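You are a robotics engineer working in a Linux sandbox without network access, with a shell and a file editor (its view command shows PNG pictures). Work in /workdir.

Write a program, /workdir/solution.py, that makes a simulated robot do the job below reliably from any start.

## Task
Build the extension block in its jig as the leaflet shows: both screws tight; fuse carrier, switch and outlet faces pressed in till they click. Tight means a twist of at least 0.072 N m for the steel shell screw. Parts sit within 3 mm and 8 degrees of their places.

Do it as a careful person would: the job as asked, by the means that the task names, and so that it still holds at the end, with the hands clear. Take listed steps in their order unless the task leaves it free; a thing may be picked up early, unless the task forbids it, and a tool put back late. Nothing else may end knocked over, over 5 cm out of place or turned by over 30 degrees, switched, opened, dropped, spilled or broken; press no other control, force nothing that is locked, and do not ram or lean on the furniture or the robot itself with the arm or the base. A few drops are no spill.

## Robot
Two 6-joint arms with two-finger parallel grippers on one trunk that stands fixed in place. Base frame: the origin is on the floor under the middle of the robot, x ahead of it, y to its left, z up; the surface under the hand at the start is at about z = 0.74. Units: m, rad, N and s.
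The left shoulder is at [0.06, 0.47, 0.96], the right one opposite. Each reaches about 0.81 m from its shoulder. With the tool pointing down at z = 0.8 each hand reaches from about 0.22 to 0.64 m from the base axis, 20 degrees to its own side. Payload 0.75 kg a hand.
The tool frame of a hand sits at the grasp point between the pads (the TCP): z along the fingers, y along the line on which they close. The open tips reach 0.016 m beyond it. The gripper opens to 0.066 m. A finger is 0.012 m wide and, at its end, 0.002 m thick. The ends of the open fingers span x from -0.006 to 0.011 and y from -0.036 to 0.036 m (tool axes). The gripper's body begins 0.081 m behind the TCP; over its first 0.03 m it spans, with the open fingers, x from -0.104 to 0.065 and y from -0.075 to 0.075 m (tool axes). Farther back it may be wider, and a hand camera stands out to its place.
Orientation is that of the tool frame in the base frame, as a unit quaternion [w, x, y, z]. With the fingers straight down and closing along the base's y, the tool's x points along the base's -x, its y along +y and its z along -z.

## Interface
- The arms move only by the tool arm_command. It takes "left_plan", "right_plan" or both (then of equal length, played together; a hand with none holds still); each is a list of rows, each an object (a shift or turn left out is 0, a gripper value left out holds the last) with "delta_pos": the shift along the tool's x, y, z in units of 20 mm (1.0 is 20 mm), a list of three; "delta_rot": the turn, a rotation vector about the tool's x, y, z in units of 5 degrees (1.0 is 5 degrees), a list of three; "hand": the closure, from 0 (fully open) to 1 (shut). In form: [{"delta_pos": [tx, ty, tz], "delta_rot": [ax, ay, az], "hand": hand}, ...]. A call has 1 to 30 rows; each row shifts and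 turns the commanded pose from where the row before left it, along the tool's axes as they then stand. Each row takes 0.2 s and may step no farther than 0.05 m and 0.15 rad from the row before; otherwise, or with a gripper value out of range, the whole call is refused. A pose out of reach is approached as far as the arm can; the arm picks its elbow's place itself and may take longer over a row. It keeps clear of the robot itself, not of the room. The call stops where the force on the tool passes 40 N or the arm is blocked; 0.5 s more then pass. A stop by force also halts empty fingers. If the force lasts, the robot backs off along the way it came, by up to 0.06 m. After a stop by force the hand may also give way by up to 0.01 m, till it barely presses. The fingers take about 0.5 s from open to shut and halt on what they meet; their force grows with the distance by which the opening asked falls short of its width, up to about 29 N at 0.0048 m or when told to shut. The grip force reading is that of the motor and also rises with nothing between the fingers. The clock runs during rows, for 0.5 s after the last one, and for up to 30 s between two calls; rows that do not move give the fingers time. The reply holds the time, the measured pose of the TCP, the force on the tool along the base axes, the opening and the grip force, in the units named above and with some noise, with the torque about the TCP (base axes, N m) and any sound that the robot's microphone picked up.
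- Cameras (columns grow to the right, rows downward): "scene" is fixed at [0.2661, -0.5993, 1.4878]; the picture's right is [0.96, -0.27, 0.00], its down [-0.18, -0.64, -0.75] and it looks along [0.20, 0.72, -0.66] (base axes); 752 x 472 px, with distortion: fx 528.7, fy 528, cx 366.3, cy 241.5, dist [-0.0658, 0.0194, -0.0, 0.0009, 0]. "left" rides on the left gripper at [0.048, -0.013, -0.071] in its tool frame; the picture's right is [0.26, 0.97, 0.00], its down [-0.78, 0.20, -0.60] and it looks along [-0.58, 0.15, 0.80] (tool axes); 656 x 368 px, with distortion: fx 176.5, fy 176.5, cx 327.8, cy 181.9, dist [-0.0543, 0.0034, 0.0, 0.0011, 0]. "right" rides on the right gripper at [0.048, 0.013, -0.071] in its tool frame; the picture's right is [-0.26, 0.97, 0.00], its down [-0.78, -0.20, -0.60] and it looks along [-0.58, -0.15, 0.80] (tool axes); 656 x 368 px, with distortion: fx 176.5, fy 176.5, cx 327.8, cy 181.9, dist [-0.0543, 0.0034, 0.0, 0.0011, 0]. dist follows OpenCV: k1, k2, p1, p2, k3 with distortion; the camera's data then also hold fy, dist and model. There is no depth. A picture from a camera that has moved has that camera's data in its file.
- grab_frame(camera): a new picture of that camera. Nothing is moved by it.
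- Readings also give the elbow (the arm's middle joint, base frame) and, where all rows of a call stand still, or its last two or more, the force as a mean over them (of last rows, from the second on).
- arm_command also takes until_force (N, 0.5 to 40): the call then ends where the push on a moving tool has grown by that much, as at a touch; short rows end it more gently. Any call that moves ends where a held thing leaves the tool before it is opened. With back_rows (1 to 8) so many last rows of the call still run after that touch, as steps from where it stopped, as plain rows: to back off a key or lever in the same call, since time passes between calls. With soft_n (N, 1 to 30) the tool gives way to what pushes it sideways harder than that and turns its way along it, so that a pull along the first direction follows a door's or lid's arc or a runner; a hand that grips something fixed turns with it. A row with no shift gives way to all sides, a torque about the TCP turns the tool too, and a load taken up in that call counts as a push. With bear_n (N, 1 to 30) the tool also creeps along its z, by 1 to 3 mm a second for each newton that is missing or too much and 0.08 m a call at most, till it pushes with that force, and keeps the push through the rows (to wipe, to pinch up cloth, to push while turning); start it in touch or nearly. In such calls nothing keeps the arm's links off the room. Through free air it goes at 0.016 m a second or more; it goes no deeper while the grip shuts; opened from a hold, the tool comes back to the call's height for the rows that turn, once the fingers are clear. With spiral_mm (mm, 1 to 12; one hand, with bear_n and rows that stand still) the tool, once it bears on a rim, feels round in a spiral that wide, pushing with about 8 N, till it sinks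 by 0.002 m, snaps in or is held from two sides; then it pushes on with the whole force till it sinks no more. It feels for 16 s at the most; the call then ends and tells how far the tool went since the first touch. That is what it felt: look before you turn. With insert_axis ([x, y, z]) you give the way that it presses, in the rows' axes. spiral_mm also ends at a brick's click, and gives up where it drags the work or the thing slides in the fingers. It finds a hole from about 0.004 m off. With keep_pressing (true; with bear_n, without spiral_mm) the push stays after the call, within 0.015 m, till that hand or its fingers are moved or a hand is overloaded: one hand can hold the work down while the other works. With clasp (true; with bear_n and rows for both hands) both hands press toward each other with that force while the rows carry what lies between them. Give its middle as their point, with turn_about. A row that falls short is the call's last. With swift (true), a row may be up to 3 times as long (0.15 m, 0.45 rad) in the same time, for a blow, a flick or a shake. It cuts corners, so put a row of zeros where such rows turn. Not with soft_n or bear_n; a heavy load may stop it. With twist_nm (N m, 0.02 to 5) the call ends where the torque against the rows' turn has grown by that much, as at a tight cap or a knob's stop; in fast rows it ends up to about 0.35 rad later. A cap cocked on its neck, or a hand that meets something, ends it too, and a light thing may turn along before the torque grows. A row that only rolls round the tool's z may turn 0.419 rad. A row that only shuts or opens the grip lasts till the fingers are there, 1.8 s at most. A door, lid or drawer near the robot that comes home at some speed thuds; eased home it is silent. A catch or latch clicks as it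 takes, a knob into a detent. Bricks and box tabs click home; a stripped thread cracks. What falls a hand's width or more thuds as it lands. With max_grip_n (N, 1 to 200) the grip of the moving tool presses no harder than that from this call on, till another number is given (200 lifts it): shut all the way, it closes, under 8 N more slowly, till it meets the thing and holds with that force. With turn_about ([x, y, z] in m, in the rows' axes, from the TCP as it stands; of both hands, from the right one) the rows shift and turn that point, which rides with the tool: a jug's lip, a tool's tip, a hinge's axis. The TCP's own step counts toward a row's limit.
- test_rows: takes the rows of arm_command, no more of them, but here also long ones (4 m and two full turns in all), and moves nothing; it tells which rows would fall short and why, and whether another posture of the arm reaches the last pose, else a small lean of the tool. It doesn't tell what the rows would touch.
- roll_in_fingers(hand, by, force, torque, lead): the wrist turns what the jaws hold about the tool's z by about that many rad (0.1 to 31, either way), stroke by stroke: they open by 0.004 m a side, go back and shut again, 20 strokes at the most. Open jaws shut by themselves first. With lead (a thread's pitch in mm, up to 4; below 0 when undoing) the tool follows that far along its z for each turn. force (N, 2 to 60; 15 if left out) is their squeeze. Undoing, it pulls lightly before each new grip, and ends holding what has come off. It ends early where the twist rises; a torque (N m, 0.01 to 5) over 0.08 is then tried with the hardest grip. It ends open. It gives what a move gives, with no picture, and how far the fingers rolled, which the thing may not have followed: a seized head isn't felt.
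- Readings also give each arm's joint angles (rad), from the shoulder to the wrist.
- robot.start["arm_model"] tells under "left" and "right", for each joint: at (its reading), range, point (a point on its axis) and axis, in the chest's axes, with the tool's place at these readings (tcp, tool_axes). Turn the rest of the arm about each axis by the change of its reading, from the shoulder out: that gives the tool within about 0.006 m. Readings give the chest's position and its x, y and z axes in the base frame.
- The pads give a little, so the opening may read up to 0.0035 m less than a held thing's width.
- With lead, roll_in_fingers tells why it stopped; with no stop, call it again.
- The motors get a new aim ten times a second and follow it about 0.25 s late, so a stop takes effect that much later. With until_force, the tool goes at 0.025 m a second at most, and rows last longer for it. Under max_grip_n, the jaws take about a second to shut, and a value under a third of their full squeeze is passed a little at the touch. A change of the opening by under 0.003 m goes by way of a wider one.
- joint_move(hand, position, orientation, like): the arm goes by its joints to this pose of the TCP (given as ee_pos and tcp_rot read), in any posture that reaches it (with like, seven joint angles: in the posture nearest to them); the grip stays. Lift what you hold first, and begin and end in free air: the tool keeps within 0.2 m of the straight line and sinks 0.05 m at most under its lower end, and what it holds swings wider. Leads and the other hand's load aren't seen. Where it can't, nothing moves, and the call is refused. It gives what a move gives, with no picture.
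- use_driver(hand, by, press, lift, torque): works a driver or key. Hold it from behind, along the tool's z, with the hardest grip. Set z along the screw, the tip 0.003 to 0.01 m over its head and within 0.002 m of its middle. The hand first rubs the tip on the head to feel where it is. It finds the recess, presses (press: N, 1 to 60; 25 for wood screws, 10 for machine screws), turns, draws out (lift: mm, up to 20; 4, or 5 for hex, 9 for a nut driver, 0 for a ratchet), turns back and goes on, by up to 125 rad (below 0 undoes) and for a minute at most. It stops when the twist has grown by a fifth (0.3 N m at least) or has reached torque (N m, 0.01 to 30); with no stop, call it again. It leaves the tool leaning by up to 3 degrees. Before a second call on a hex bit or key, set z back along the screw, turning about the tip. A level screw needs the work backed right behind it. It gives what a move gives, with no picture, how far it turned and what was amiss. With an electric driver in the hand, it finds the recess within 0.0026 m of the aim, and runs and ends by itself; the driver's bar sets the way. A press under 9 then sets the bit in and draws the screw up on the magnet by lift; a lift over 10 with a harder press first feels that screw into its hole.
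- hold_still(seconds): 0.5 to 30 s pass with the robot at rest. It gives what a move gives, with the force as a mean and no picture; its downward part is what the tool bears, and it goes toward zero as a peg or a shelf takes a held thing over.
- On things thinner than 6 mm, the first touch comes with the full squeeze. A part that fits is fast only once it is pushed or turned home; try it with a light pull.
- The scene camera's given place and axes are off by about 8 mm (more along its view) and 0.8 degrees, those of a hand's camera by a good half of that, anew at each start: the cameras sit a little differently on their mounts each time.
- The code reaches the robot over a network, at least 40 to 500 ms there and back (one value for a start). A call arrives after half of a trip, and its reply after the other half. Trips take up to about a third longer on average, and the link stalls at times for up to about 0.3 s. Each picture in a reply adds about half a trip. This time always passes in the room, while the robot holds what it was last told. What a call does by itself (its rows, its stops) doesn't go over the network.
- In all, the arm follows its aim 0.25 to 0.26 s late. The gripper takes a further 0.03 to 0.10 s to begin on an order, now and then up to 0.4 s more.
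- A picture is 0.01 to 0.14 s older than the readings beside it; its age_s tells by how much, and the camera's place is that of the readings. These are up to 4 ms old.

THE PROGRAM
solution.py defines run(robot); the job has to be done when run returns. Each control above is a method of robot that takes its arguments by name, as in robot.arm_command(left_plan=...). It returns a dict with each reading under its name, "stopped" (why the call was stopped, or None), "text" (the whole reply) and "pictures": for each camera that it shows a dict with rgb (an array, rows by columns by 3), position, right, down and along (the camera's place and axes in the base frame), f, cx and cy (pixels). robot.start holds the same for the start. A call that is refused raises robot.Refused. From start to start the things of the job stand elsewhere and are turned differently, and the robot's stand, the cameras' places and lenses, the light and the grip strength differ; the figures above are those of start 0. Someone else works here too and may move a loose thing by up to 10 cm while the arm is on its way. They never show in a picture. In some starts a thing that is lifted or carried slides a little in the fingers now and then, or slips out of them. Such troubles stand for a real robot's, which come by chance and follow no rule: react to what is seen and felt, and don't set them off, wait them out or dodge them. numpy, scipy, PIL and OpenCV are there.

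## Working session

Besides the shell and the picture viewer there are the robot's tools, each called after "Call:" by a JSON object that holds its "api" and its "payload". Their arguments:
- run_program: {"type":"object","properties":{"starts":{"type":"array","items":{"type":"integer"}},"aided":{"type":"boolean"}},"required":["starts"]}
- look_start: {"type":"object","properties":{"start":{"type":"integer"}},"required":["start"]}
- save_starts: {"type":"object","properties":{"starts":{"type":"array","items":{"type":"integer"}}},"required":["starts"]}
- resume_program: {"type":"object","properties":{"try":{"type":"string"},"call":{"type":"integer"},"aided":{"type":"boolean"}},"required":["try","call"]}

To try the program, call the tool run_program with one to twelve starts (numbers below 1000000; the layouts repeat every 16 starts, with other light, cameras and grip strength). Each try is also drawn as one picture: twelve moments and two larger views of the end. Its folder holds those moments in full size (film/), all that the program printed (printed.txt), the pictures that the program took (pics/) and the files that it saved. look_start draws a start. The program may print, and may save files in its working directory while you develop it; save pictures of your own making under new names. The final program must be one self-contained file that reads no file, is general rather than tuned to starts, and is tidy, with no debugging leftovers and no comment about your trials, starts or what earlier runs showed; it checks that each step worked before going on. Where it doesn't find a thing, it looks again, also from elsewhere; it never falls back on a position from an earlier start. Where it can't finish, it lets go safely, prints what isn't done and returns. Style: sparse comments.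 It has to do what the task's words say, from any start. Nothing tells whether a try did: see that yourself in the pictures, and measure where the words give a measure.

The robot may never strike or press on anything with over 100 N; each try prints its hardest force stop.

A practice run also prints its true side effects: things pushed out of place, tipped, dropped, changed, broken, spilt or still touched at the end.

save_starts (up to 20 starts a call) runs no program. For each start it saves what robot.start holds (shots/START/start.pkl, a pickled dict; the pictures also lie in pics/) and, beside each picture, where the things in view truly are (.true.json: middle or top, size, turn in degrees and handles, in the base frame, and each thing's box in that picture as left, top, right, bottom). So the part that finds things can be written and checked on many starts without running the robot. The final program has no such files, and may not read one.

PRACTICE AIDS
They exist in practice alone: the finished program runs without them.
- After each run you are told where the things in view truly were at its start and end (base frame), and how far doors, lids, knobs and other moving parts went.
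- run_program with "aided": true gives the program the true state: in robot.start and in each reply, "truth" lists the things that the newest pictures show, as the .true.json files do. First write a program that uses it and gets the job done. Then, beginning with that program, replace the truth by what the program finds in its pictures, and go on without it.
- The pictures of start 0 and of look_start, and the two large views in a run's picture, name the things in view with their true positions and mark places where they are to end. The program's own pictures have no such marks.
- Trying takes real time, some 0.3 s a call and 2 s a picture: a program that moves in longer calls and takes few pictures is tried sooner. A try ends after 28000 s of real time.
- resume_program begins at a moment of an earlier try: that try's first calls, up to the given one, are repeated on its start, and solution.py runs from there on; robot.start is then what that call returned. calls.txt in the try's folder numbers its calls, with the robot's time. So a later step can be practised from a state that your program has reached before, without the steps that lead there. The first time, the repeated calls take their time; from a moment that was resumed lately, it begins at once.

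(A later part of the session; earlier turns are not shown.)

Call:
{"api": "run_program", "payload": {"starts": [6,8,12,13,15,5,2], "aided": true}}

```text
start 6: the program ran to its end; ended at 1156 s after 396 calls; force stops 0; side effects: none; picture: runs/011_start6/film.png
truly, at the start (base frame, m): grey cord sleeve middle [0.54, -0.24, 0.75], turned 161.0 degrees; upper block shell middle [0.388, 0.082, 0.759], turned -9.0 degrees; brass contact strip middle [0.59, 0.25, 0.761], turned -90.0 degrees; brass contact strip middle [0.55, 0.25, 0.761], turned -90.0 degrees; blue fuse carrier middle [0.536, -0.189, 0.767], turned 106.0 degrees; black mains switch middle [0.34, -0.218, 0.753], turned -72.0 degrees; steel shell screw middle [0.491, -0.129, 0.762], turned -172.0 degrees; steel shell screw middle [0.359, 0.165, 0.75], turned 105.0 degrees; pink outlet face middle [0.499, 0.322, 0.753], turned -163.0 degrees; pink outlet face middle [0.397, 0.296, 0.758], turned 26.0 degrees; pink outlet face middle [0.341, -0.005, 0.746], turned 21.0 degrees; cross screwdriver middle [0.444, -0.192, 0.858], turned 92.0 degrees; cross screwdriver middle [0.574, -0.289, 0.858], turned 92.0 degrees; white socket module middle [0.45, -0.32, 0.765], turned -90.0 degrees; extension block work board middle [0.505, 0.045, 0.775], turned -90.0 degrees; lower block shell middle [0.55, 0.045, 0.765], turned -90.0 degrees
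truly, at the end (base frame, m): grey cord sleeve middle [0.416, -0.106, 0.762], turned -90.0 degrees; upper block shell middle [0.446, 0.043, 0.759], turned -90.0 degrees; brass contact strip middle [0.59, 0.25, 0.761], turned -90.0 degrees; brass contact strip middle [0.55, 0.25, 0.761], turned -90.0 degrees; blue fuse carrier middle [0.536, -0.189, 0.767], turned 106.0 degrees; black mains switch middle [0.34, -0.218, 0.753], turned -72.0 degrees; steel shell screw middle [0.491, -0.129, 0.762], turned -173.0 degrees; steel shell screw middle [0.359, 0.165, 0.75], turned 105.0 degrees; pink outlet face middle [0.505, 0.21, 0.758], turned 90.0 degrees; pink outlet face middle [0.397, 0.296, 0.758], turned 26.0 degrees; pink outlet face middle [0.444, 0.193, 0.758], turned -90.0 degrees; cross screwdriver middle [0.444, -0.192, 0.858], turned 92.0 degrees; extension block work board middle [0.505, 0.045, 0.775], turned -90.0 degrees; lower block shell middle [0.55, 0.045, 0.765], turned -90.0 degrees; white socket module middle [0.45, -0.32, 0.765], turned -90.0 degrees; cross screwdriver middle [0.574, -0.289, 0.858], turned 92.0 degrees

start 8: the program ran to its end; ended at 845 s after 345 calls; force stops 0; side effects: none; picture: runs/011_start8/film.png
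truly, at the start (base frame, m): grey cord sleeve middle [0.476, -0.071, 0.762], turned -55.0 degrees; upper block shell middle [0.395, 0.044, 0.759], turned 18.0 degrees; brass contact strip middle [0.59, 0.25, 0.761], turned -90.0 degrees; brass contact strip middle [0.55, 0.25, 0.761], turned -90.0 degrees; blue fuse carrier middle [0.467, 0.153, 0.767], turned -77.0 degrees; black mains switch middle [0.348, -0.119, 0.75], turned 102.0 degrees; steel shell screw middle [0.554, -0.221, 0.761], turned -87.0 degrees; steel shell screw middle [0.593, -0.205, 0.762], turned 37.0 degrees; pink outlet face middle [0.429, 0.236, 0.758], turned 15.0 degrees; pink outlet face middle [0.314, 0.27, 0.746], turned 115.0 degrees; pink outlet face middle [0.69, 0.303, 0.746], turned -59.0 degrees; cross screwdriver middle [0.444, -0.192, 0.858], turned 92.0 degrees; panda eye middle [0.478, 0.405, 0.761], turned -90.0 degrees; black panda ear middle [0.424, 0.485, 0.763], turned -90.0 degrees; pink panda nose middle [0.478, 0.46, 0.761], turned -90.0 degrees; extension block work board middle [0.505, 0.045, 0.775], turned -90.0 degrees
truly, at the end (base frame, m): grey cord sleeve middle [0.476, -0.071, 0.762], turned -55.0 degrees; upper block shell middle [0.416, 0.029, 0.759], turned -90.0 degrees; brass contact strip middle [0.59, 0.25, 0.761], turned -90.0 degrees; brass contact strip middle [0.55, 0.25, 0.761], turned -90.0 degrees; blue fuse carrier middle [0.467, 0.153, 0.767], turned -77.0 degrees; black mains switch middle [0.348, -0.119, 0.75], turned 102.0 degrees; steel shell screw middle [0.554, -0.221, 0.761], turned -87.0 degrees; steel shell screw middle [0.593, -0.205, 0.762], turned 37.0 degrees; pink outlet face middle [0.429, 0.236, 0.758], turned 15.0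 degrees; pink outlet face middle [0.506, 0.211, 0.758], turned -90.0 degrees; pink outlet face middle [0.69, 0.303, 0.746], turned -59.0 degrees; wall unit leaflet middle [0.759, -0.535, 0.873], turned -90.0 degrees; cross screwdriver middle [0.574, -0.289, 0.858], turned 92.0 degrees; wall unit work board middle [0.505, -0.535, 0.775], turned -90.0 degrees; grey module frame middle [0.567, -0.395, 0.758], turned -90.0 degrees; black panda ear middle [0.424, 0.485, 0.763], turned -90.0 degrees

start 12: the program ran to its end; ended at 520 s after 166 calls; force stops 0; side effects: none; picture: runs/011_start12/film.png
truly, at the start (base frame, m): grey cord sleeve middle [0.621, -0.099, 0.762], turned 3.0 degrees; upper block shell middle [0.4, 0.045, 0.759], turned 135.0 degrees; brass contact strip middle [0.59, 0.25, 0.761], turned -90.0 degrees; brass contact strip middle [0.55, 0.25, 0.761], turned -90.0 degrees; blue fuse carrier middle [0.347, -0.131, 0.755], turned 149.0 degrees; black mains switch middle [0.54, -0.241, 0.75], turned -10.0 degrees; pink outlet face middle [0.453, 0.325, 0.751], turned 89.0 degrees; pink outlet face middle [0.351, 0.19, 0.746], turned -71.0 degrees; pink outlet face middle [0.375, 0.266, 0.755], turned -75.0 degrees; red switch rocker middle [0.445, -0.63, 0.757], turned -90.0 degrees; brass frame screw middle [0.42, -0.517, 0.764], turned -90.0 degrees; pink cover plate middle [0.545, -0.695, 0.759], turned -90.0 degrees; wall unit case middle [0.525, -0.535, 0.767], turned -90.0 degrees; wall unit work board middle [0.505, -0.535, 0.775], turned -90.0 degrees; extension block work board middle [0.505, 0.045, 0.775], turned -90.0 degrees; black panda ear middle [0.424, 0.485, 0.763], turned -90.0 degrees
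truly, at the end (base frame, m): grey cord sleeve middle [0.621, -0.099, 0.762], turned 3.0 degrees; upper block shell middle [0.4, 0.045, 0.759], turned 135.0 degrees; brass contact strip middle [0.59, 0.25, 0.761], turned -90.0 degrees; brass contact strip middle [0.55, 0.25, 0.761], turned -90.0 degrees; blue fuse carrier middle [0.347, -0.131, 0.755], turned 149.0 degrees; black mains switch middle [0.54, -0.241, 0.75], turned -10.0 degrees; steel shell screw middle [0.604, -0.225, 0.75], turned 1.0 degrees; pink outlet face middle [0.453, 0.325, 0.751], turned 89.0 degrees; pink outlet face middle [0.351, 0.19, 0.746], turned -71.0 degrees; pink outlet face middle [0.375, 0.266, 0.755], turned -75.0 degrees; white socket module middle [0.45, -0.32, 0.765], turned -90.0 degrees; cross screwdriver middle [0.444, -0.192, 0.858], turned 92.0 degrees; cross screwdriver middle [0.574, -0.289, 0.858], turned 92.0 degrees; cream switch module middle [0.45, -0.375, 0.768], turned -90.0 degrees; grey dimmer module middle [0.45, -0.43, 0.77], turned -90.0 degrees; grey module frame middle [0.567, -0.395, 0.758], turned -90.0 degrees

start 13: the program ran to its end; ended at 1971 s after 895 calls; force stops 0; side effects: none; picture: runs/011_start13/film.png
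truly, at the start (base frame, m): grey cord sleeve middle [0.507, -0.177, 0.762], turned 93.0 degrees; upper block shell middle [0.443, 0.045, 0.759], turned -90.0 degrees; brass contact strip middle [0.59, 0.25, 0.761], turned -90.0 degrees; brass contact strip middle [0.55, 0.25, 0.761], turned -90.0 degrees; blue fuse carrier middle [0.363, -0.185, 0.746], turned 94.0 degrees; black mains switch middle [0.589, -0.215, 0.768], turned -109.0 degrees; steel shell screw middle [0.343, -0.077, 0.75], turned 87.0 degrees; pink outlet face middle [0.614, 0.103, 0.758], turned 11.0 degrees; pink outlet face middle [0.365, 0.128, 0.752], turned 96.0 degrees; pink outlet face middle [0.293, 0.236, 0.746], turned 0.0 degrees; cross screwdriver middle [0.444, -0.192, 0.858], turned 92.0 degrees; cross screwdriver middle [0.574, -0.289, 0.858], turned 92.0 degrees; white socket module middle [0.45, -0.32, 0.765], turned -90.0 degrees; cream switch module middle [0.45, -0.375, 0.768], turned -90.0 degrees; extension block work board middle [0.505, 0.045, 0.775], turned -90.0 degrees; lower block shell middle [0.55, 0.045, 0.765], turned -90.0 degrees
truly, at the end (base frame, m): grey cord sleeve middle [0.507, -0.177, 0.762], turned 93.0 degrees; upper block shell middle [0.443, 0.045, 0.759], turned -90.0 degrees; brass contact strip middle [0.59, 0.25, 0.761], turned -90.0 degrees; brass contact strip middle [0.55, 0.25, 0.761], turned -90.0 degrees; blue fuse carrier middle [0.363, -0.185, 0.746], turned 94.0 degrees; black mains switch middle [0.589, -0.215, 0.768], turned -109.0 degrees; steel shell screw middle [0.343, -0.077, 0.75], turned 87.0 degrees; pink outlet face middle [0.614, 0.103, 0.758], turned 11.0 degrees; pink outlet face middle [0.297, 0.075, 0.746],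 turned 107.0 degrees; pink outlet face middle [0.293, 0.236, 0.746], turned 0.0 degrees; extension block work board middle [0.505, 0.045, 0.775], turned -90.0 degrees; cross screwdriver middle [0.444, -0.192, 0.858], turned 92.0 degrees; lower block shell middle [0.55, 0.045, 0.765], turned -90.0 degrees; white socket module middle [0.45, -0.32, 0.765], turned -90.0 degrees; cross screwdriver middle [0.574, -0.289, 0.858], turned 92.0 degrees; cream switch module middle [0.45, -0.375, 0.768], turned -90.0 degrees

start 15: the program ran to its end; ended at 1062 s after 410 calls; force stops 0; side effects: block upper on the floor; picture: runs/011_start15/film.png
truly, at the start (base frame, m): grey cord sleeve middle [0.535, -0.216, 0.762], turned -155.0 degrees; upper block shell middle [0.389, 0.214, 0.759], turned -107.0 degrees; brass contact strip middle [0.59, 0.25, 0.761], turned -90.0 degrees; brass contact strip middle [0.55, 0.25, 0.761], turned -90.0 degrees; blue fuse carrier middle [0.444, 0.074, 0.767], turned 98.0 degrees; black mains switch middle [0.402, -0.116, 0.768], turned -178.0 degrees; steel shell screw middle [0.568, -0.142, 0.762], turned 115.0 degrees; pink outlet face middle [0.499, 0.328, 0.746], turned -90.0 degrees; pink outlet face middle [0.288, 0.068, 0.746], turned 70.0 degrees; pink outlet face middle [0.327, -0.097, 0.746], turned 79.0 degrees; cross screwdriver middle [0.444, -0.192, 0.858], turned 92.0 degrees; cross screwdriver middle [0.574, -0.289, 0.858], turned 92.0 degrees; white socket module middle [0.45, -0.32, 0.765], turned -90.0 degrees; panda eye middle [0.478, 0.405, 0.761], turned -90.0 degrees; extension block work board middle [0.505, 0.045, 0.775], turned -90.0 degrees; lower block shell middle [0.55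, 0.045, 0.765], turned -90.0 degrees
truly, at the end (base frame, m): grey cord sleeve middle [0.411, -0.212, 0.762], turned -152.0 degrees; brass contact strip middle [0.459, 0.245, 0.761], turned -90.0 degrees; brass contact strip middle [0.419, 0.248, 0.761], turned -90.0 degrees; blue fuse carrier middle [0.33, 0.075, 0.767], turned 96.0 degrees; black mains switch middle [0.283, -0.111, 0.768], turned 179.0 degrees; steel shell screw middle [0.609, -0.231, 0.75], turned 112.0 degrees; steel shell screw middle [0.436, -0.141, 0.762], turned 115.0 degrees; pink outlet face middle [0.328, 0.03, 0.758], turned 89.0 degrees; pink outlet face middle [0.32, 0.124, 0.758], turned -92.0 degrees; pink outlet face middle [0.311, -0.028, 0.758], turned -90.0 degrees; white panda face middle [0.555, 0.45, 0.76], turned -90.0 degrees; panda eye middle [0.478, 0.405, 0.761], turned -90.0 degrees; pink panda nose middle [0.478, 0.46, 0.761], turned -90.0 degrees; night light leaflet middle [0.754, 0.595, 0.873], turned -90.0 degrees; panda eye middle [0.478, 0.515, 0.761], turned -90.0 degrees; night light back shell middle [0.541, 0.595, 0.783], turned -90.0 degrees

start 5: the program ran to its end; ended at 2561 s after 1084 calls; force stops 0; side effects: none; picture: runs/011_start5/film.png
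truly, at the start (base frame, m): grey cord sleeve middle [0.614, 0.148, 0.762], turned 158.0 degrees; upper block shell middle [0.443, 0.045, 0.759], turned -90.0 degrees; brass contact strip middle [0.59, 0.25, 0.761], turned -90.0 degrees; brass contact strip middle [0.55, 0.25, 0.761], turned -90.0 degrees; blue fuse carrier middle [0.401, -0.114, 0.767], turned -169.0 degrees; black mains switch middle [0.603, -0.144, 0.768], turned -77.0 degrees; steel shell screw middle [0.339, 0.043, 0.75], turned -117.0 degrees; steel shell screw middle [0.372, 0.061, 0.75], turned -41.0 degrees; pink outlet face middle [0.716, 0.313, 0.746], turned -137.0 degrees; pink outlet face middle [0.35, -0.077, 0.746], turned -90.0 degrees; pink outlet face middle [0.323, 0.158, 0.746], turned 145.0 degrees; cross screwdriver middle [0.444, -0.192, 0.858], turned 92.0 degrees; extension block work board middle [0.505, 0.045, 0.775], turned -90.0 degrees; panda eye middle [0.478, 0.405, 0.761], turned -90.0 degrees; lower block shell middle [0.55, 0.045, 0.765], turned -90.0 degrees; black panda ear middle [0.424, 0.485, 0.763], turned -90.0 degrees
truly, at the end (base frame, m): grey cord sleeve middle [0.618, 0.145, 0.762], turned 157.0 degrees; upper block shell middle [0.567, 0.04, 0.775], turned -92.0 degrees; brass contact strip middle [0.594, 0.247, 0.761], turned -90.0 degrees; brass contact strip middle [0.554, 0.241, 0.761], turned -90.0 degrees; blue fuse carrier middle [0.409, -0.116, 0.767], turned -168.0 degrees; black mains switch middle [0.513, -0.088, 0.768], turned -120.0 degrees; steel shell screw middle [0.447, 0.258, 0.755], turned 149.0 degrees; steel shell screw middle [0.441, 0.043, 0.755], turned 128.0 degrees; pink outlet face middle [0.716, 0.313, 0.746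], turned -137.0 degrees; pink outlet face middle [0.518, 0.206, 0.758], turned 89.0 degrees; pink outlet face middle [0.442, -0.003, 0.758], turned -91.0 degrees; cross screwdriver middle [0.448, -0.194, 0.858], turned 151.0 degrees; extension block work board middle [0.508, 0.042, 0.775], turned -90.0 degrees; lower block shell middle [0.552, 0.042, 0.765], turned -91.0 degrees; cross screwdriver middle [0.574, -0.289, 0.858], turned 92.0 degrees; white socket module middle [0.45, -0.32, 0.765], turned -90.0 degrees

start 2: the program ran to its end; ended at 2233 s after 935 calls; force stops 1, the hardest at 40 N; side effects: none; picture: runs/011_start2/film.png
truly, at the start (base frame, m): grey cord sleeve middle [0.332, -0.036, 0.75], turned -26.0 degrees; upper block shell middle [0.444, -0.049, 0.759], turned -88.0 degrees; brass contact strip middle [0.59, 0.25, 0.761], turned -90.0 degrees; brass contact strip middle [0.55, 0.25, 0.761], turned -90.0 degrees; blue fuse carrier middle [0.557, -0.104, 0.767], turned -70.0 degrees; black mains switch middle [0.615, 0.111, 0.768], turned 96.0 degrees; steel shell screw middle [0.377, 0.135, 0.75], turned -58.0 degrees; pink outlet face middle [0.309, 0.019, 0.746], turned -100.0 degrees; pink outlet face middle [0.622, 0.041, 0.758], turned 154.0 degrees; pink outlet face middle [0.457, 0.156, 0.758], turned -87.0 degrees; cross screwdriver middle [0.444, -0.192, 0.858], turned 92.0 degrees; extension block work board middle [0.505, 0.045, 0.775], turned -90.0 degrees; panda eye middle [0.478, 0.405, 0.761], turned -90.0 degrees; lower block shell middle [0.55, 0.045, 0.765], turned -90.0 degrees; cross screwdriver middle [0.574, -0.289, 0.858], turned 92.0 degrees; white socket module middle [0.45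, -0.32, 0.765], turned -90.0 degrees
truly, at the end (base frame, m): grey cord sleeve middle [0.341, -0.044, 0.755], turned -120.0 degrees; upper block shell middle [0.51, -0.085, 0.759], turned -78.0 degrees; brass contact strip middle [0.602, 0.235, 0.761], turned -80.0 degrees; brass contact strip middle [0.563, 0.228, 0.761], turned -80.0 degrees; blue fuse carrier middle [0.631, -0.12, 0.767], turned -60.0 degrees; black mains switch middle [0.651, 0.103, 0.768], turned 106.0 degrees; steel shell screw middle [0.377, 0.135, 0.75], turned -58.0 degrees; pink outlet face middle [0.335, 0.004, 0.746], turned -101.0 degrees; pink outlet face middle [0.67, 0.034, 0.758], turned 164.0 degrees; pink outlet face middle [0.488, 0.119, 0.758], turned -77.0 degrees; extension block work board middle [0.554, 0.018, 0.775], turned -80.0 degrees; lower block shell middle [0.598, 0.026, 0.765], turned -80.0 degrees; panda eye middle [0.478, 0.405, 0.761], turned -90.0 degrees; extension block leaflet middle [0.799, 0.089, 0.873], turned -89.0 degrees; white panda face middle [0.555, 0.45, 0.76], turned -90.0 degrees; grey dimmer module middle [0.452, -0.429, 0.77], turned -90.0 degrees
```

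```bash
cd /workdir/runs; for s in 12 8 6; do echo == $s; grep -v "   look" 011_start$s/log.txt | cut -c1-190 | head -60; done
```

```text
== 12
[36 101s c31] stock outlet face (1.21, False) err [-0. -0.  1.] tilt 30/30 yaw -92/89.0
[36 101s c31] stock outlet face (1.18, True) err [ 1. -1.  0.] tilt 0/0 yaw -70/-71.0
[36 101s c31] stock outlet face (1.17, False) err [ 0. -1.  0.] tilt 30/31 yaw 106/-75.0
[36 101s c32] stock fuse carrier (1.06, True) err [ 1. -1. -0.] tilt 0/0 yaw -30/149.0
[36 101s c36] stock switch (0.52, True) err [ 3.  3. -0.] tilt 90/90 yaw -75/-10.0
[36 101s c38] stock contact strip (1.11, True) err [ 1. -0.  0.] tilt 0/0 yaw 90/-90.0
[36 101s c38] stock contact strip (1.1, True) err [ 0. -0.  1.] tilt 0/0 yaw 90/-90.0
[36 101s c39] stock upper shell (1.08, True) err [ 0. -0.  0.] tilt 0/0 yaw 134/135.0
[36 101s c45] stock cord sleeve (0.86, True) err [-1. -1. -0.] tilt 0/0 yaw 4/3.0
[36 101s c53] stock screw (0.74, True) err [ 0.  0. -0.] tilt 0/0 yaw 31/174.0
[36 101s c53] stock screw (0.63, True) err [-84. 554. -19.] tilt 82/0 yaw 178/174.0
[43 152s c58]   find switch near (0.38, 0.09, 0.28) err [  4. -14.   5.] tilt 0/90 yaw -89/-10.0
[49 172s c64]   find switch near (0.38, 0.14, 0.3) err [  3. -10.   0.] tilt 90/90 yaw 103/-10.0
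[56 192s c69]   find switch near (0.44, 0.15, 0.32) err [  3. -14.  -0.] tilt 90/90 yaw 101/-10.0
[70 248s c83]   find switch wide (0.24, 0.07, 0.16) err [-95.  14.  17.] tilt 0/90 yaw -169/-10.0
[78 274s c89]   find switch wide (0.26, 0.09, 0.16) err [-96.  16.  18.] tilt 0/90 yaw 144/-10.0
[115 370s c107]   find switch wide (0.43, 0.11, 0.34) err [ -1. -15.   9.] tilt 36/90 yaw 58/-10.0
[122 394s c113]   find switch wide (0.45, 0.16, 0.4) err [ 3. -9. -0.] tilt 90/90 yaw -68/-10.0
[159 496s c127]   find switch None (0.49, 0.12, 0.38) err [  0. -14.   5.] tilt 0/90 yaw 93/-10.0
[166 520s c132]   find switch None (0.42, 0.14, 0.36) err [  2. -10.  -1.] tilt 90/90 yaw -82/-10.0
[166 520s c132] Traceback (most recent call last):
  File "solution.py", line 1937, in run
    S.scan(); S.take_stock(); checkpoint(S,'stock'); S.bring_near(); note('board',robot.jig()[:3,3],S.jig[:3,3])
              ~~~~~~~~~~~~^^
  File "solution.py", line 1371, in take_stock
    self.find(part, self.views, spots)
    ~~~~~~~~~^^^^^^^^^^^^^^^^^^^^^^^^^
  File "solution.py", line 1353, in find
    raise Trouble(f'the {kind.name} was not found')
<run_path>.Trouble: the switch was not found

== 8
[35 90s c32] stock outlet face (1.27, True) err [1. 0. 0.] tilt 0/0 yaw 115/115.0
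[35 90s c32] stock outlet face (1.26, True) err [1. 0. 0.] tilt 0/0 yaw 15/15.0
[35 90s c32] stock outlet face (1.22, True) err [-0. -1. -1.] tilt 0/0 yaw -59/-59.0
[35 90s c34] stock fuse carrier (1.24, True) err [ 0. -0. -0.] tilt 0/0 yaw 103/-77.0
[35 90s c38] stock switch (0.56, True) err [ 99. 177.  15.] tilt 90/90 yaw 18/102.0
[35 90s c39] stock contact strip (1.13, True) err [ 1. -1.  0.] tilt 0/0 yaw -90/-90.0
[35 90s c39] stock contact strip (1.05, True) err [ 1. -0.  0.] tilt 0/0 yaw 90/-90.0
[35 90s c42] stock upper shell (1.22, True) err [-0. -1.  0.] tilt 0/0 yaw 18/18.0
[35 90s c43] stock cord sleeve (1.07, True) err [ 1. -0. -0.] tilt 0/0 yaw -54/-55.0
[35 90s c52] stock screw (1.0, True) err [ 0.  1. -1.] tilt 0/0 yaw 41/37.0
[35 90s c52] stock screw (0.71, True) err [ 1. -0.  1.] tilt 0/0 yaw -116/-87.0
[44 147s c55]   find switch near (0.47, 0.23, 0.32) err [106. 182.  23.] tilt 26/90 yaw -163/102.0
[51 167s c57]   find switch near (0.39, 0.18, 0.22) err [22.  1.  6.] tilt 0/90 yaw 0/102.0
[57 177s c59]   find switch near (0.39, 0.1, 0.28) err [-9. -5.  6.] tilt 0/90 yaw -151/102.0
[70 215s c70]   find switch wide (0.52, 0.28, 0.33) err [ 44. 162.  10.] tilt 78/90 yaw 88/102.0
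[77 231s c72]   find switch wide (0.5, 0.17, 0.41) err [102. 178.  15.] tilt 90/90 yaw 19/102.0
[113 316s c85]   find switch wide (0.39, 0.16, 0.32) err [-4. -2.  6.] tilt 0/90 yaw 9/102.0
[119 329s c87]   find switch wide (0.36, 0.13, 0.24) err [-8. -4.  6.] tilt 0/90 yaw -169/102.0
[158 423s c99]   find switch None (0.92, 0.4, 0.38) err [ 2. -2. -0.] tilt 90/90 yaw -98/102.0
[165 445s c106]   find screw near (0.86, 0.49, 0.44) err [-0.  1. -0.] tilt 0/0 yaw -45/-87.0
[165 445s c106] CHECKPOINT stock
[165 445s c106] pick upper shell left cost 0.89 0.0 tilt 0.27 q [-0.908  0.895  1.122 -0.002  1.12   1.919]
[168 458s c106]   refit upper shell 1.39 0.79 0.77 [ 0.6  1.1 -0.3  1.1  5.  -6. ] err [ 0. -0. -0.] tilt 0/0 yaw 18/18.0
[172 463s c107]   at [ 1.  -1.7  1.3 -6.4 -0.7 -1.4]
[173 465s c107]   width 55.1 [  2.9  -4.4   4.1 -17.5  -8.2  -1.4]
[178 480s c107]   held upper shell [0.75 0.71 0.69 0.31 0.3  0.33 0.14 0.25] [0.  0.5 1.8 8.5 3.5 0.4] tilt 0.84 1
[181 484s c107] set down upper shell [  15. -135.    0.] [-0.2 -1.   1.  -8.9  3.3 -0.1] 0
[183 487s c107]    err [-1. -0. -0.] tilt 0/0 yaw -90/-90.0
[183 487s c108] pick outlet face left cost 0.33 0.03 tilt 7.41 q [-0.705  0.436  2.1    0.082  0.724  0.368]
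[186 496s c108]   refit outlet face 1.38 0.73 0.84 [ 0.5 -1.1 -0.3 -1.2 -0.2 10.2] err [ 1. -1. -0.] tilt 0/0 yaw 116/115.0
[190 501s c108]   at [ 0.3  0.1  0.2  3.5 -0.3 -5.3]
[191 503s c108]   width 37.9 [  1.2   0.8   0.2   7.1  -5.  -12.9]
[196 518s c109]   held outlet face [0.61 0.48 0.29 0.01 0.52 0.54 0.35 0.48] [-1.2  0.3 -0.7  0.2  7.4 -0.4] tilt 0.44 1
[199 522s c109] set down outlet face [-165.  -45.    0.] [-0.2  0.7 -0.6  3.  -0.1 -1.6] 0
[201 525s c109]    err [-1. -0. -0.] tilt 0/0 yaw -90/-90.0
[201 525s c109] pick switch right cost 2.77 1.74 tilt 52.5 q [ 1.199  0.678  2.116 -1.862  0.767 -0.424]
[205 538s c110]   refit switch 1.1 0.55 0.38 [-0.7  0.9  0.  -0.1 -0.9 -1.6] err [ 1. -1. -0.] tilt 90/90 yaw -13/102.0
[212 568s c110]   at [ 13.   12.1  57.8  -8.8 -21.4 -15.8]
[213 570s c110]   width 0.1 [ 22.3  18.4 101.5 -45.6 -53.9 -35.2]
[213 570s c110] TROUBLE the switch is not held as it should be
[220 585s c112]   find switch near (0.4, 0.17, 0.28) err [-5. -1.  6.] tilt 0/90 yaw 1/102.0
[236 622s c119]   find switch wide (0.58, 0.31, 0.38) err [ 69. 221.  10.] tilt 98/90 yaw 35/102.0
[245 639s c122]   find switch wide (0.47, 0.24, 0.34) err [ 68. 221.  16.] tilt 75/90 yaw 14/102.0
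[288 726s c135]   find switch wide (0.53, 0.25, 0.27) err [  7. -13.   7.] tilt 90/90 yaw -75/102.0
[294 741s c137]   find switch wide None None
[338 830s c147]   find switch None None None
[345 844s c148]   find switch None None None
[345 844s c148] Traceback (most recent call last):
  File "solution.py", line 1723, in bring_near
    self.shift(part, part.kind.seats)
    ~~~~~~~~~~^^^^^^^^^^^^^^^^^^^^^^^
  File "solution.py", line 1614, in shift
    self.pick(plan)
    ~~~~~~~~~^^^^^^
  File "solution.py", line 1561, in pick
    self.check_hold(arm)
    ~~~~~~~~~~~~~~~^^^^^
  File "solution.py", line 1534, in check_hold
    raise Lost(f'the {arm.part.kind.name} is not held as it should be')
<run_path>.Lost: the switch is not held as it should be
== 6
[37 116s c36] stock outlet face (1.17, True) err [-0. -1.  0.] tilt 0/0 yaw 27/26.0
[37 116s c36] stock outlet face (1.14, True) err [1. 1. 1.] tilt 0/0 yaw 21/21.0
[37 116s c36] stock outlet face (0.88, False) err [ 1. -1.  2.] tilt 22/26 yaw -160/-163.0
[37 116s c37] stock fuse carrier (1.22, True) err [-0.  1.  0.] tilt 0/0 yaw -74/106.0
[37 116s c40] stock switch (0.77, True) err [ 1. -5. -4.] tilt 90/90 yaw -65/-72.0
[37 116s c42] stock contact strip (1.06, True) err [-0. -1.  1.] tilt 0/0 yaw -90/-90.0
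[37 116s c42] stock contact strip (1.06, False) err [-0. -1.  1.] tilt 5/0 yaw -90/-90.0
[37 116s c44] stock upper shell (1.02, True) err [-0. -1.  2.] tilt 1/0 yaw -9/-9.0
[37 116s c45] stock cord sleeve (0.97, True) err [ 0.  0. -0.] tilt 0/0 yaw 161/161.0
[37 116s c53] stock screw (1.01, True) err [ 1.  0. -0.] tilt 0/0 yaw 34/-172.0
[37 116s c53] stock screw (0.71, True) err [ 43. 190.  -6.] tilt 82/0 yaw 5/105.0
[45 172s c55]   find outlet face near (0.99, 0.42, 0.78) err [ 1. -2. -0.] tilt 19/26 yaw -162/-163.0
[52 195s c58]   find switch near (0.4, 0.13, 0.32) err [-2. -2. -3.] tilt 90/90 yaw -19/-72.0
[59 217s c61]   find switch near (0.42, 0.16, 0.29) err [104. 292.  15.] tilt 0/90 yaw -6/-72.0
[65 231s c62]   find switch near (0.32, 0.15, 0.18) err [ 80. 295.  12.] tilt 90/90 yaw -5/-72.0
[81 280s c73]   find switch wide (0.42, 0.15, 0.3) err [ 78. 296.  14.] tilt 0/90 yaw -7/-72.0
[89 311s c81]   find switch wide (0.25, 0.1, 0.17) err [107. -12.  15.] tilt 28/90 yaw -101/-72.0
[128 416s c93]   find switch wide (0.35, 0.1, 0.32) err [-4. -5.  3.] tilt 0/90 yaw 43/-72.0
[136 439s c96]   find switch wide (0.38, 0.15, 0.27) err [101. 288.  13.] tilt 90/90 yaw -10/-72.0
[172 525s c107]   find switch None (0.61, 0.36, 0.36) err [ 1.  1. -1.] tilt 90/90 yaw 108/-72.0
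[179 544s c108]   find switch None (0.5, 0.18, 0.4) err [102. 292.  11.] tilt 90/90 yaw -8/-72.0
[187 574s c114]   find cord sleeve near (1.03, 0.5, 0.67) err [ 0.  1. -0.] tilt 0/0 yaw 161/161.0
[195 600s c117]   find screw near (0.59, 0.32, 0.33) err [ 31. 191.  -6.] tilt 82/0 yaw -178/105.0
[201 615s c119]   find screw near (0.42, 0.19, 0.27) err [ 78. 189.  -6.] tilt 82/0 yaw -1/105.0
[208 635s c122]   find screw near (0.49, 0.24, 0.3) err [ 73. 189.  -6.] tilt 82/0 yaw -177/105.0
[220 674s c136]   find screw wide (0.67, 0.25, 0.53) err [ 18. 192.  -7.] tilt 82/0 yaw 177/105.0
[227 696s c139]   find screw wide (0.46, 0.21, 0.3) err [123. 157.  -6.] tilt 81/0 yaw -84/105.0
[265 798s c157]   find screw wide (0.43, 0.21, 0.26) err [ 20. 190.  -6.] tilt 82/0 yaw 7/105.0
[272 821s c159]   find screw wide (0.56, 0.31, 0.36) err [ 40. 191.  -9.] tilt 92/0 yaw -125/105.0
[314 947s c176]   find screw None (0.57, 0.34, 0.28) err [ 30. 191.  -7.] tilt 81/0 yaw 177/105.0
[322 975s c179]   find screw None (0.62, 0.28, 0.49) err [ 23. 192.  -9.] tilt 82/0 yaw -110/105.0
[322 975s c179] CHECKPOINT stock
[322 975s c180] pick upper shell left cost 0.01 0.0 tilt 0.6 q [-0.855  0.778  1.358 -0.012  1.009  2.445]
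[324 981s c180]   refit upper shell 1.16 0.7 0.57 [  0.6  -0.1  -1.1   2.1 -11.1  -1.6] err [ 0. -1.  1.] tilt 0/0 yaw -10/-9.0
[328 987s c180]   at [-0.4  0.1  0.5  2.9 10.1  1.6]
[329 989s c180]   width 55.0 [-0.6  0.3  2.3  5.1 14.   7.5]
[335 1012s c181]   held upper shell [0.69 0.64 0.31 0.21 0.33 0.31 0.11 0.18] [ 0.8 -0.  -1.1  3.2 -8.3  1.5] tilt 0.42 0
[338 1017s c181] set down upper shell [   0. -105.    0.] [ 1.5 -1.8  0.3 -2.6 -2.3  3.5] 0
[340 1020s c181]    err [ 1.  0. -0.] tilt 0/0 yaw -90/-90.0
[340 1020s c181] pick outlet face left cost 0.23 0.0 tilt 0.01 q [-1.029  0.94   1.07   0.     1.131  1.736]
[344 1036s c182]   refit outlet face 1.22 0.55 0.87 [ 0.4 -2.1 -0.1  0.7 -1.7  2.8] err [ 1. -1.  1.] tilt 0/0 yaw 21/21.0
[348 1042s c182]   at [ 0.7  1.4 -1.3  6.8  0.6 -0.3]
[349 1044s c182]   width 37.8 [ 1.9  2.  -0.6 10.  -4.9 -4.6]
[355 1067s c182]   held outlet face [0.19 0.38 0.33 0.15 0.24 0.18 0.18 0.19] [  1.2   0.2   2.4  -1.2 -10.2  -0.4] tilt 0.4 1
[358 1072s c183] set down outlet face [-150. -105.    0.] [-0.1 -0.9 -0.9 -3.9 -5.   2.8] 1
[360 1076s c183]    err [ 1.  1. -0.] tilt 0/0 yaw -90/-90.0
[360 1076s c183] pick outlet face left cost 0.43 0.11 tilt 13.54 q [-0.204  0.705  1.552 -0.275  0.972 -1.945]
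[362 1079s c183]   refit outlet face 1.01 0.63 0.52 [   0.3    0.7    0.6 -116.   -64.9   -7.5] err [ 1. -1. -0.] tilt 26/26 yaw -164/-163.0
[365 1083s c183]   at [-0.4 -0.5  0.3  8.9 -6.5 -3.8]
[366 1085s c183]   width 29.9 [ -0.5  -0.1  -0.8  10.9 -11.6 -10.3]
[371 1097s c184]   held outlet face [0.57 0.51 0.2  0.16 0.43 0.43 0.24 0.22] [  0.2   0.   -0.2  -3.8 -22.1   0.7] tilt 1.14 1
[374 1102s c184] set down outlet face [-165.  -45.    0.] [ 0.5 -0.3 -0.3  2.1 -4.9  0.9] 2
[376 1105s c184]    err [ 1. -0. -0.] tilt 0/0 yaw 90/90.0
[376 1105s c184] TROUBLE no way to grip the switch
[377 1108s c184] pick cord sleeve right cost 2.07 1.36 tilt 7.48 q [ 0.495  1.001  0.937 -0.093  1.299 -0.728]
[381 1125s c187]   refit cord sleeve 1.05 0.47 0.74 [  0.1   0.1   0.   -0.7  -0.3 -13.8] err [ 0.  2. -0.] tilt 0/0 yaw 160/161.0
[385 1131s c187]   at [-0.3  1.3 -0.7  1.4 -0.8 -6.3]
[386 1133s c187]   width 29.7 [-1.6  2.3 -0.4  7.2  7.9 -9.6]
[391 1148s c188]   held cord sleeve [0.43 0.1  0.1  0.1  0.3  0.28 0.2  0.19] [ -1.4  -0.1  -0.2   4.2 -20.8  -4.7] tilt 1.4 1
[394 1152s c188] set down cord sleeve [ 141.4 -135.    -0.2] [ 0.6  0.2  0.6  1.8 -0.1 -5.2] 1
```

```bash
cd /workdir/runs; tail -8 011_start6/log.txt | cut -c1-150 | grep -v '^ '; for s in 13; do echo == $s; grep -v "   look" 011_start$s/log.txt | cut -c1-170 | head -42; done; echo == 15;  grep -v -E "   look| slide" 011_start15/log.txt | cut -c1-220 | grep -v -E "stock|  at |width|refit outlet|held outlet" | tail -42
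```

```text
[396 1156s c191] Traceback (most recent call last):
<run_path>.Trouble: the bench in front of the board could not be cleared

== 13
[34 89s c30] stock outlet face (1.19, True) err [ 0. -1. -0.] tilt 0/0 yaw 0/0.0
[34 89s c30] stock outlet face (1.18, True) err [-0. -0.  0.] tilt 0/0 yaw 11/11.0
[34 89s c30] stock outlet face (1.07, False) err [ 0. -0.  0.] tilt 19/23 yaw 97/96.0
[34 89s c31] stock fuse carrier (1.09, True) err [ 1.  1. -0.] tilt 90/90 yaw -26/94.0
[34 89s c32] stock switch (1.09, True) err [ 1. -1.  0.] tilt 0/0 yaw -111/-109.0
[34 89s c34] stock contact strip (1.06, False) err [ 0. -0.  1.] tilt 5/0 yaw 90/-90.0
[34 89s c34] stock contact strip (0.98, True) err [ 0. -0.  1.] tilt 0/0 yaw -90/-90.0
[34 89s c36] stock upper shell (1.21, True) err [0. 0. 0.] tilt 0/0 yaw -90/-90.0
[34 89s c37] stock cord sleeve (0.99, True) err [-0.  1. -0.] tilt 0/0 yaw 93/93.0
[34 89s c46] stock screw (0.83, False) err [ 1. -0. -2.] tilt 10/0 yaw 164/87.0
[34 89s c46] stock screw (0.59, True) err [  24. -126.   -6.] tilt 81/0 yaw 176/87.0
[41 131s c48]   find fuse carrier near (0.98, 0.36, 0.88) err [1. 0. 0.] tilt 90/90 yaw 92/94.0
[48 154s c50]   find contact strip near (1.04, 0.5, 0.69) err [-0. -1.  1.] tilt 0/0 yaw 90/-90.0
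[55 177s c56]   find cord sleeve near (1.01, 0.4, 0.78) err [-0.  1. -0.] tilt 0/0 yaw 94/93.0
[62 189s c58]   find screw near (0.72, 0.31, 0.55) err [ 1.  0. -1.] tilt 9/0 yaw 54/87.0
[71 208s c61]   find screw near (0.51, 0.36, 0.15) err [ 52. 289.   6.] tilt 81/0 yaw -89/87.0
[81 228s c64]   find screw near (0.46, 0.16, 0.4) err [-33. 309.  -0.] tilt 180/0 yaw -2/87.0
[100 276s c81]   find screw wide (0.53, 0.28, 0.35) err [106. 430.  -2.] tilt 67/0 yaw -58/87.0
[109 298s c84]   find screw wide (0.44, 0.22, 0.26) err [121. 435.  -6.] tilt 82/0 yaw -175/87.0
[155 388s c100]   find screw wide (0.39, 0.22, 0.19) err [145. 449.  -7.] tilt 81/0 yaw -172/87.0
[164 405s c103]   find screw wide (0.44, 0.24, 0.23) err [248. 450.  -6.] tilt 82/0 yaw 1/87.0
[213 508s c119]   find screw None (0.66, 0.26, 0.52) err [298. 435.  -7.] tilt 81/0 yaw 4/87.0
[223 529s c121]   find screw None (0.57, 0.28, 0.43) err [286. 434. -10.] tilt 81/0 yaw -90/87.0
[231 550s c123]   find screw near (0.64, 0.33, 0.39) err [  20. -126.   -6.] tilt 81/0 yaw -178/87.0
[241 572s c125]   find screw near (0.48, 0.34, 0.17) err [ 52. 287.   9.] tilt 44/0 yaw 56/87.0
[250 590s c127]   find screw near (0.66, 0.27, 0.51) err [-32. 320.  -7.] tilt 82/0 yaw -88/87.0
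[267 634s c136]   find screw wide (0.58, 0.27, 0.39) err [274. 434.  -7.] tilt 81/0 yaw 0/87.0
[276 653s c139]   find screw wide (0.48, 0.23, 0.29) err [-33. 313.  -7.] tilt 82/0 yaw 89/87.0
[322 754s c158]   find screw wide (0.56, 0.31, 0.31) err [283. 435.  -7.] tilt 82/0 yaw 2/87.0
[332 779s c160]   find screw wide (0.53, 0.29, 0.28) err [321. 434.  -7.] tilt 81/0 yaw 178/87.0
[379 867s c172]   find screw None (0.46, 0.27, 0.22) err [ 59. 433.  -7.] tilt 82/0 yaw 1/87.0
[388 887s c174]   find screw None (0.46, 0.39, 0.1) err [ 68. 433.  -9.] tilt 78/0 yaw -101/87.0
[388 887s c174] CHECKPOINT stock
[388 887s c175] pick outlet face left cost 0.3 0.04 tilt 7.69 q [-0.725  0.436  2.102 -0.138  0.708 -0.628]
[392 898s c175]   refit outlet face 1.29 0.68 0.8 [ 0.8  0.8 -0.1  0.   0.5  8.6] err [ 1. -0. -0.] tilt 0/0 yaw 1/0.0
[397 918s c175]   at [  4.7  -6.2  38.6 -36.7 -17.3 -11.4]
[398 920s c175]   width 0.0 [  4.2  -8.2  68.6 -52.  -21.2 -19.8]
[398 920s c175] TROUBLE the outlet face is not held as it should be
[408 939s c177]   find outlet face near (1.06, 0.47, 0.81) err [ 1. -0.  0.] tilt 1/0 yaw -0/0.0
[408 939s c178] pick outlet face left cost 0.3 0.04 tilt 8.41 q [-0.714  0.438  2.098 -0.159  0.716 -0.592]
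[411 946s c178]   refit outlet face 1.3 0.68 0.8 [ 0.1  0.2 -0.1  0.1  0.4  6.8] err [ 1. -0. -0.] tilt 1/0 yaw 0/0.0
[416 966s c178]   at [ -1.4  -0.7  32.4 -20.9  -7.2  -9.7]
== 15
[301 766s c126] plan upper shell 2.69
[301 766s c127]   rest 4.17 2.23
[301 766s c127] pick upper shell left cost 2.69 2.62 tilt 7.5 q [ 0.227  0.31   2.358 -0.26   0.518 -1.116]
[304 781s c128]   refit upper shell 0.22 0.14 0.04 [  3.2  -0.8  -0.1   1.2  -0.3 -26.8] err [ 40.   1. 740.] tilt 0/0 yaw 89/87.0
[304 781s c128] TROUBLE the upper shell is not where it was
[311 797s c130]   find upper shell near (0.19, 0.08, 0.13) err [ 47.  -2. 741.] tilt 180/0 yaw 82/87.0
[354 900s c148]   find upper shell wide (0.23, 0.11, 0.15) err [ 415. -144.  775.] tilt 11/0 yaw 177/87.0
[363 936s c152]   find upper shell wide (0.31, 0.21, 0.05) err [ 386. -662.  760.] tilt 0/0 yaw 89/87.0
[404 1048s c166]   find upper shell None (0.45, 0.26, 0.17) err [ 172. -133.  740.] tilt 0/0 yaw 0/87.0
[410 1062s c169]   find upper shell None (0.4, 0.31, 0.1) err [ 414. -133.  744.] tilt 8/0 yaw -0/87.0
[410 1062s c169] Traceback (most recent call last):
  File "solution.py", line 1931, in install
    try: return self.put_in(part,seat,trials)
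                ~~~~~~~~~~~^^^^^^^^^^^^^^^^^^
  File "solution.py", line 1893, in put_in
    plan=self.fetch(part,seat); arm=plan.arm; kind=part.kind; way=self.hover(arm,plan.goal); rimz=(seat[2,3]+kind.depth)*1e3
  File "solution.py", line 1775, in fetch
    self.pick(plan)
    ~~~~~~~~~^^^^^^
  File "solution.py", line 1544, in pick
    self.refit(part, self.look(arm))
    ~~~~~~~~~~^^^^^^^^^^^^^^^^^^^^^^
  File "solution.py", line 1515, in refit
    raise Lost(f'the {kind.name} is not where it was')
<run_path>.Lost: the upper shell is not where it was

During handling of the above exception, another exception occurred:

Traceback (most recent call last):
  File "solution.py", line 1940, in run
    checkpoint(S,f'{kind.name} {n}'); S.install(kind,seat,[] if n or kind is UPPER else [1,0] if kind in(STRIP,SCREW) else [1,0,1.7])
                                      ~~~~~~~~~^^^^^^^^^^^^^^^^^^^^^^^^^^^^^^^^^^^^^^^^^^^^^^^^^^^^^^^^^^^^^^^^^^^^^^^^^^^^^^^^^^^^^^
  File "solution.py", line 1932, in install
    except Trouble as t: self.recover(part,t); trials=[]
                         ~~~~~~~~~~~~^^^^^^^^
  File "solution.py", line 1610, in recover
    self.find(part)
    ~~~~~~~~~^^^^^^
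  File "solution.py", line 1353, in find
    raise Trouble(f'the {kind.name} was not found')
<run_path>.Trouble: the upper shell was not found
```

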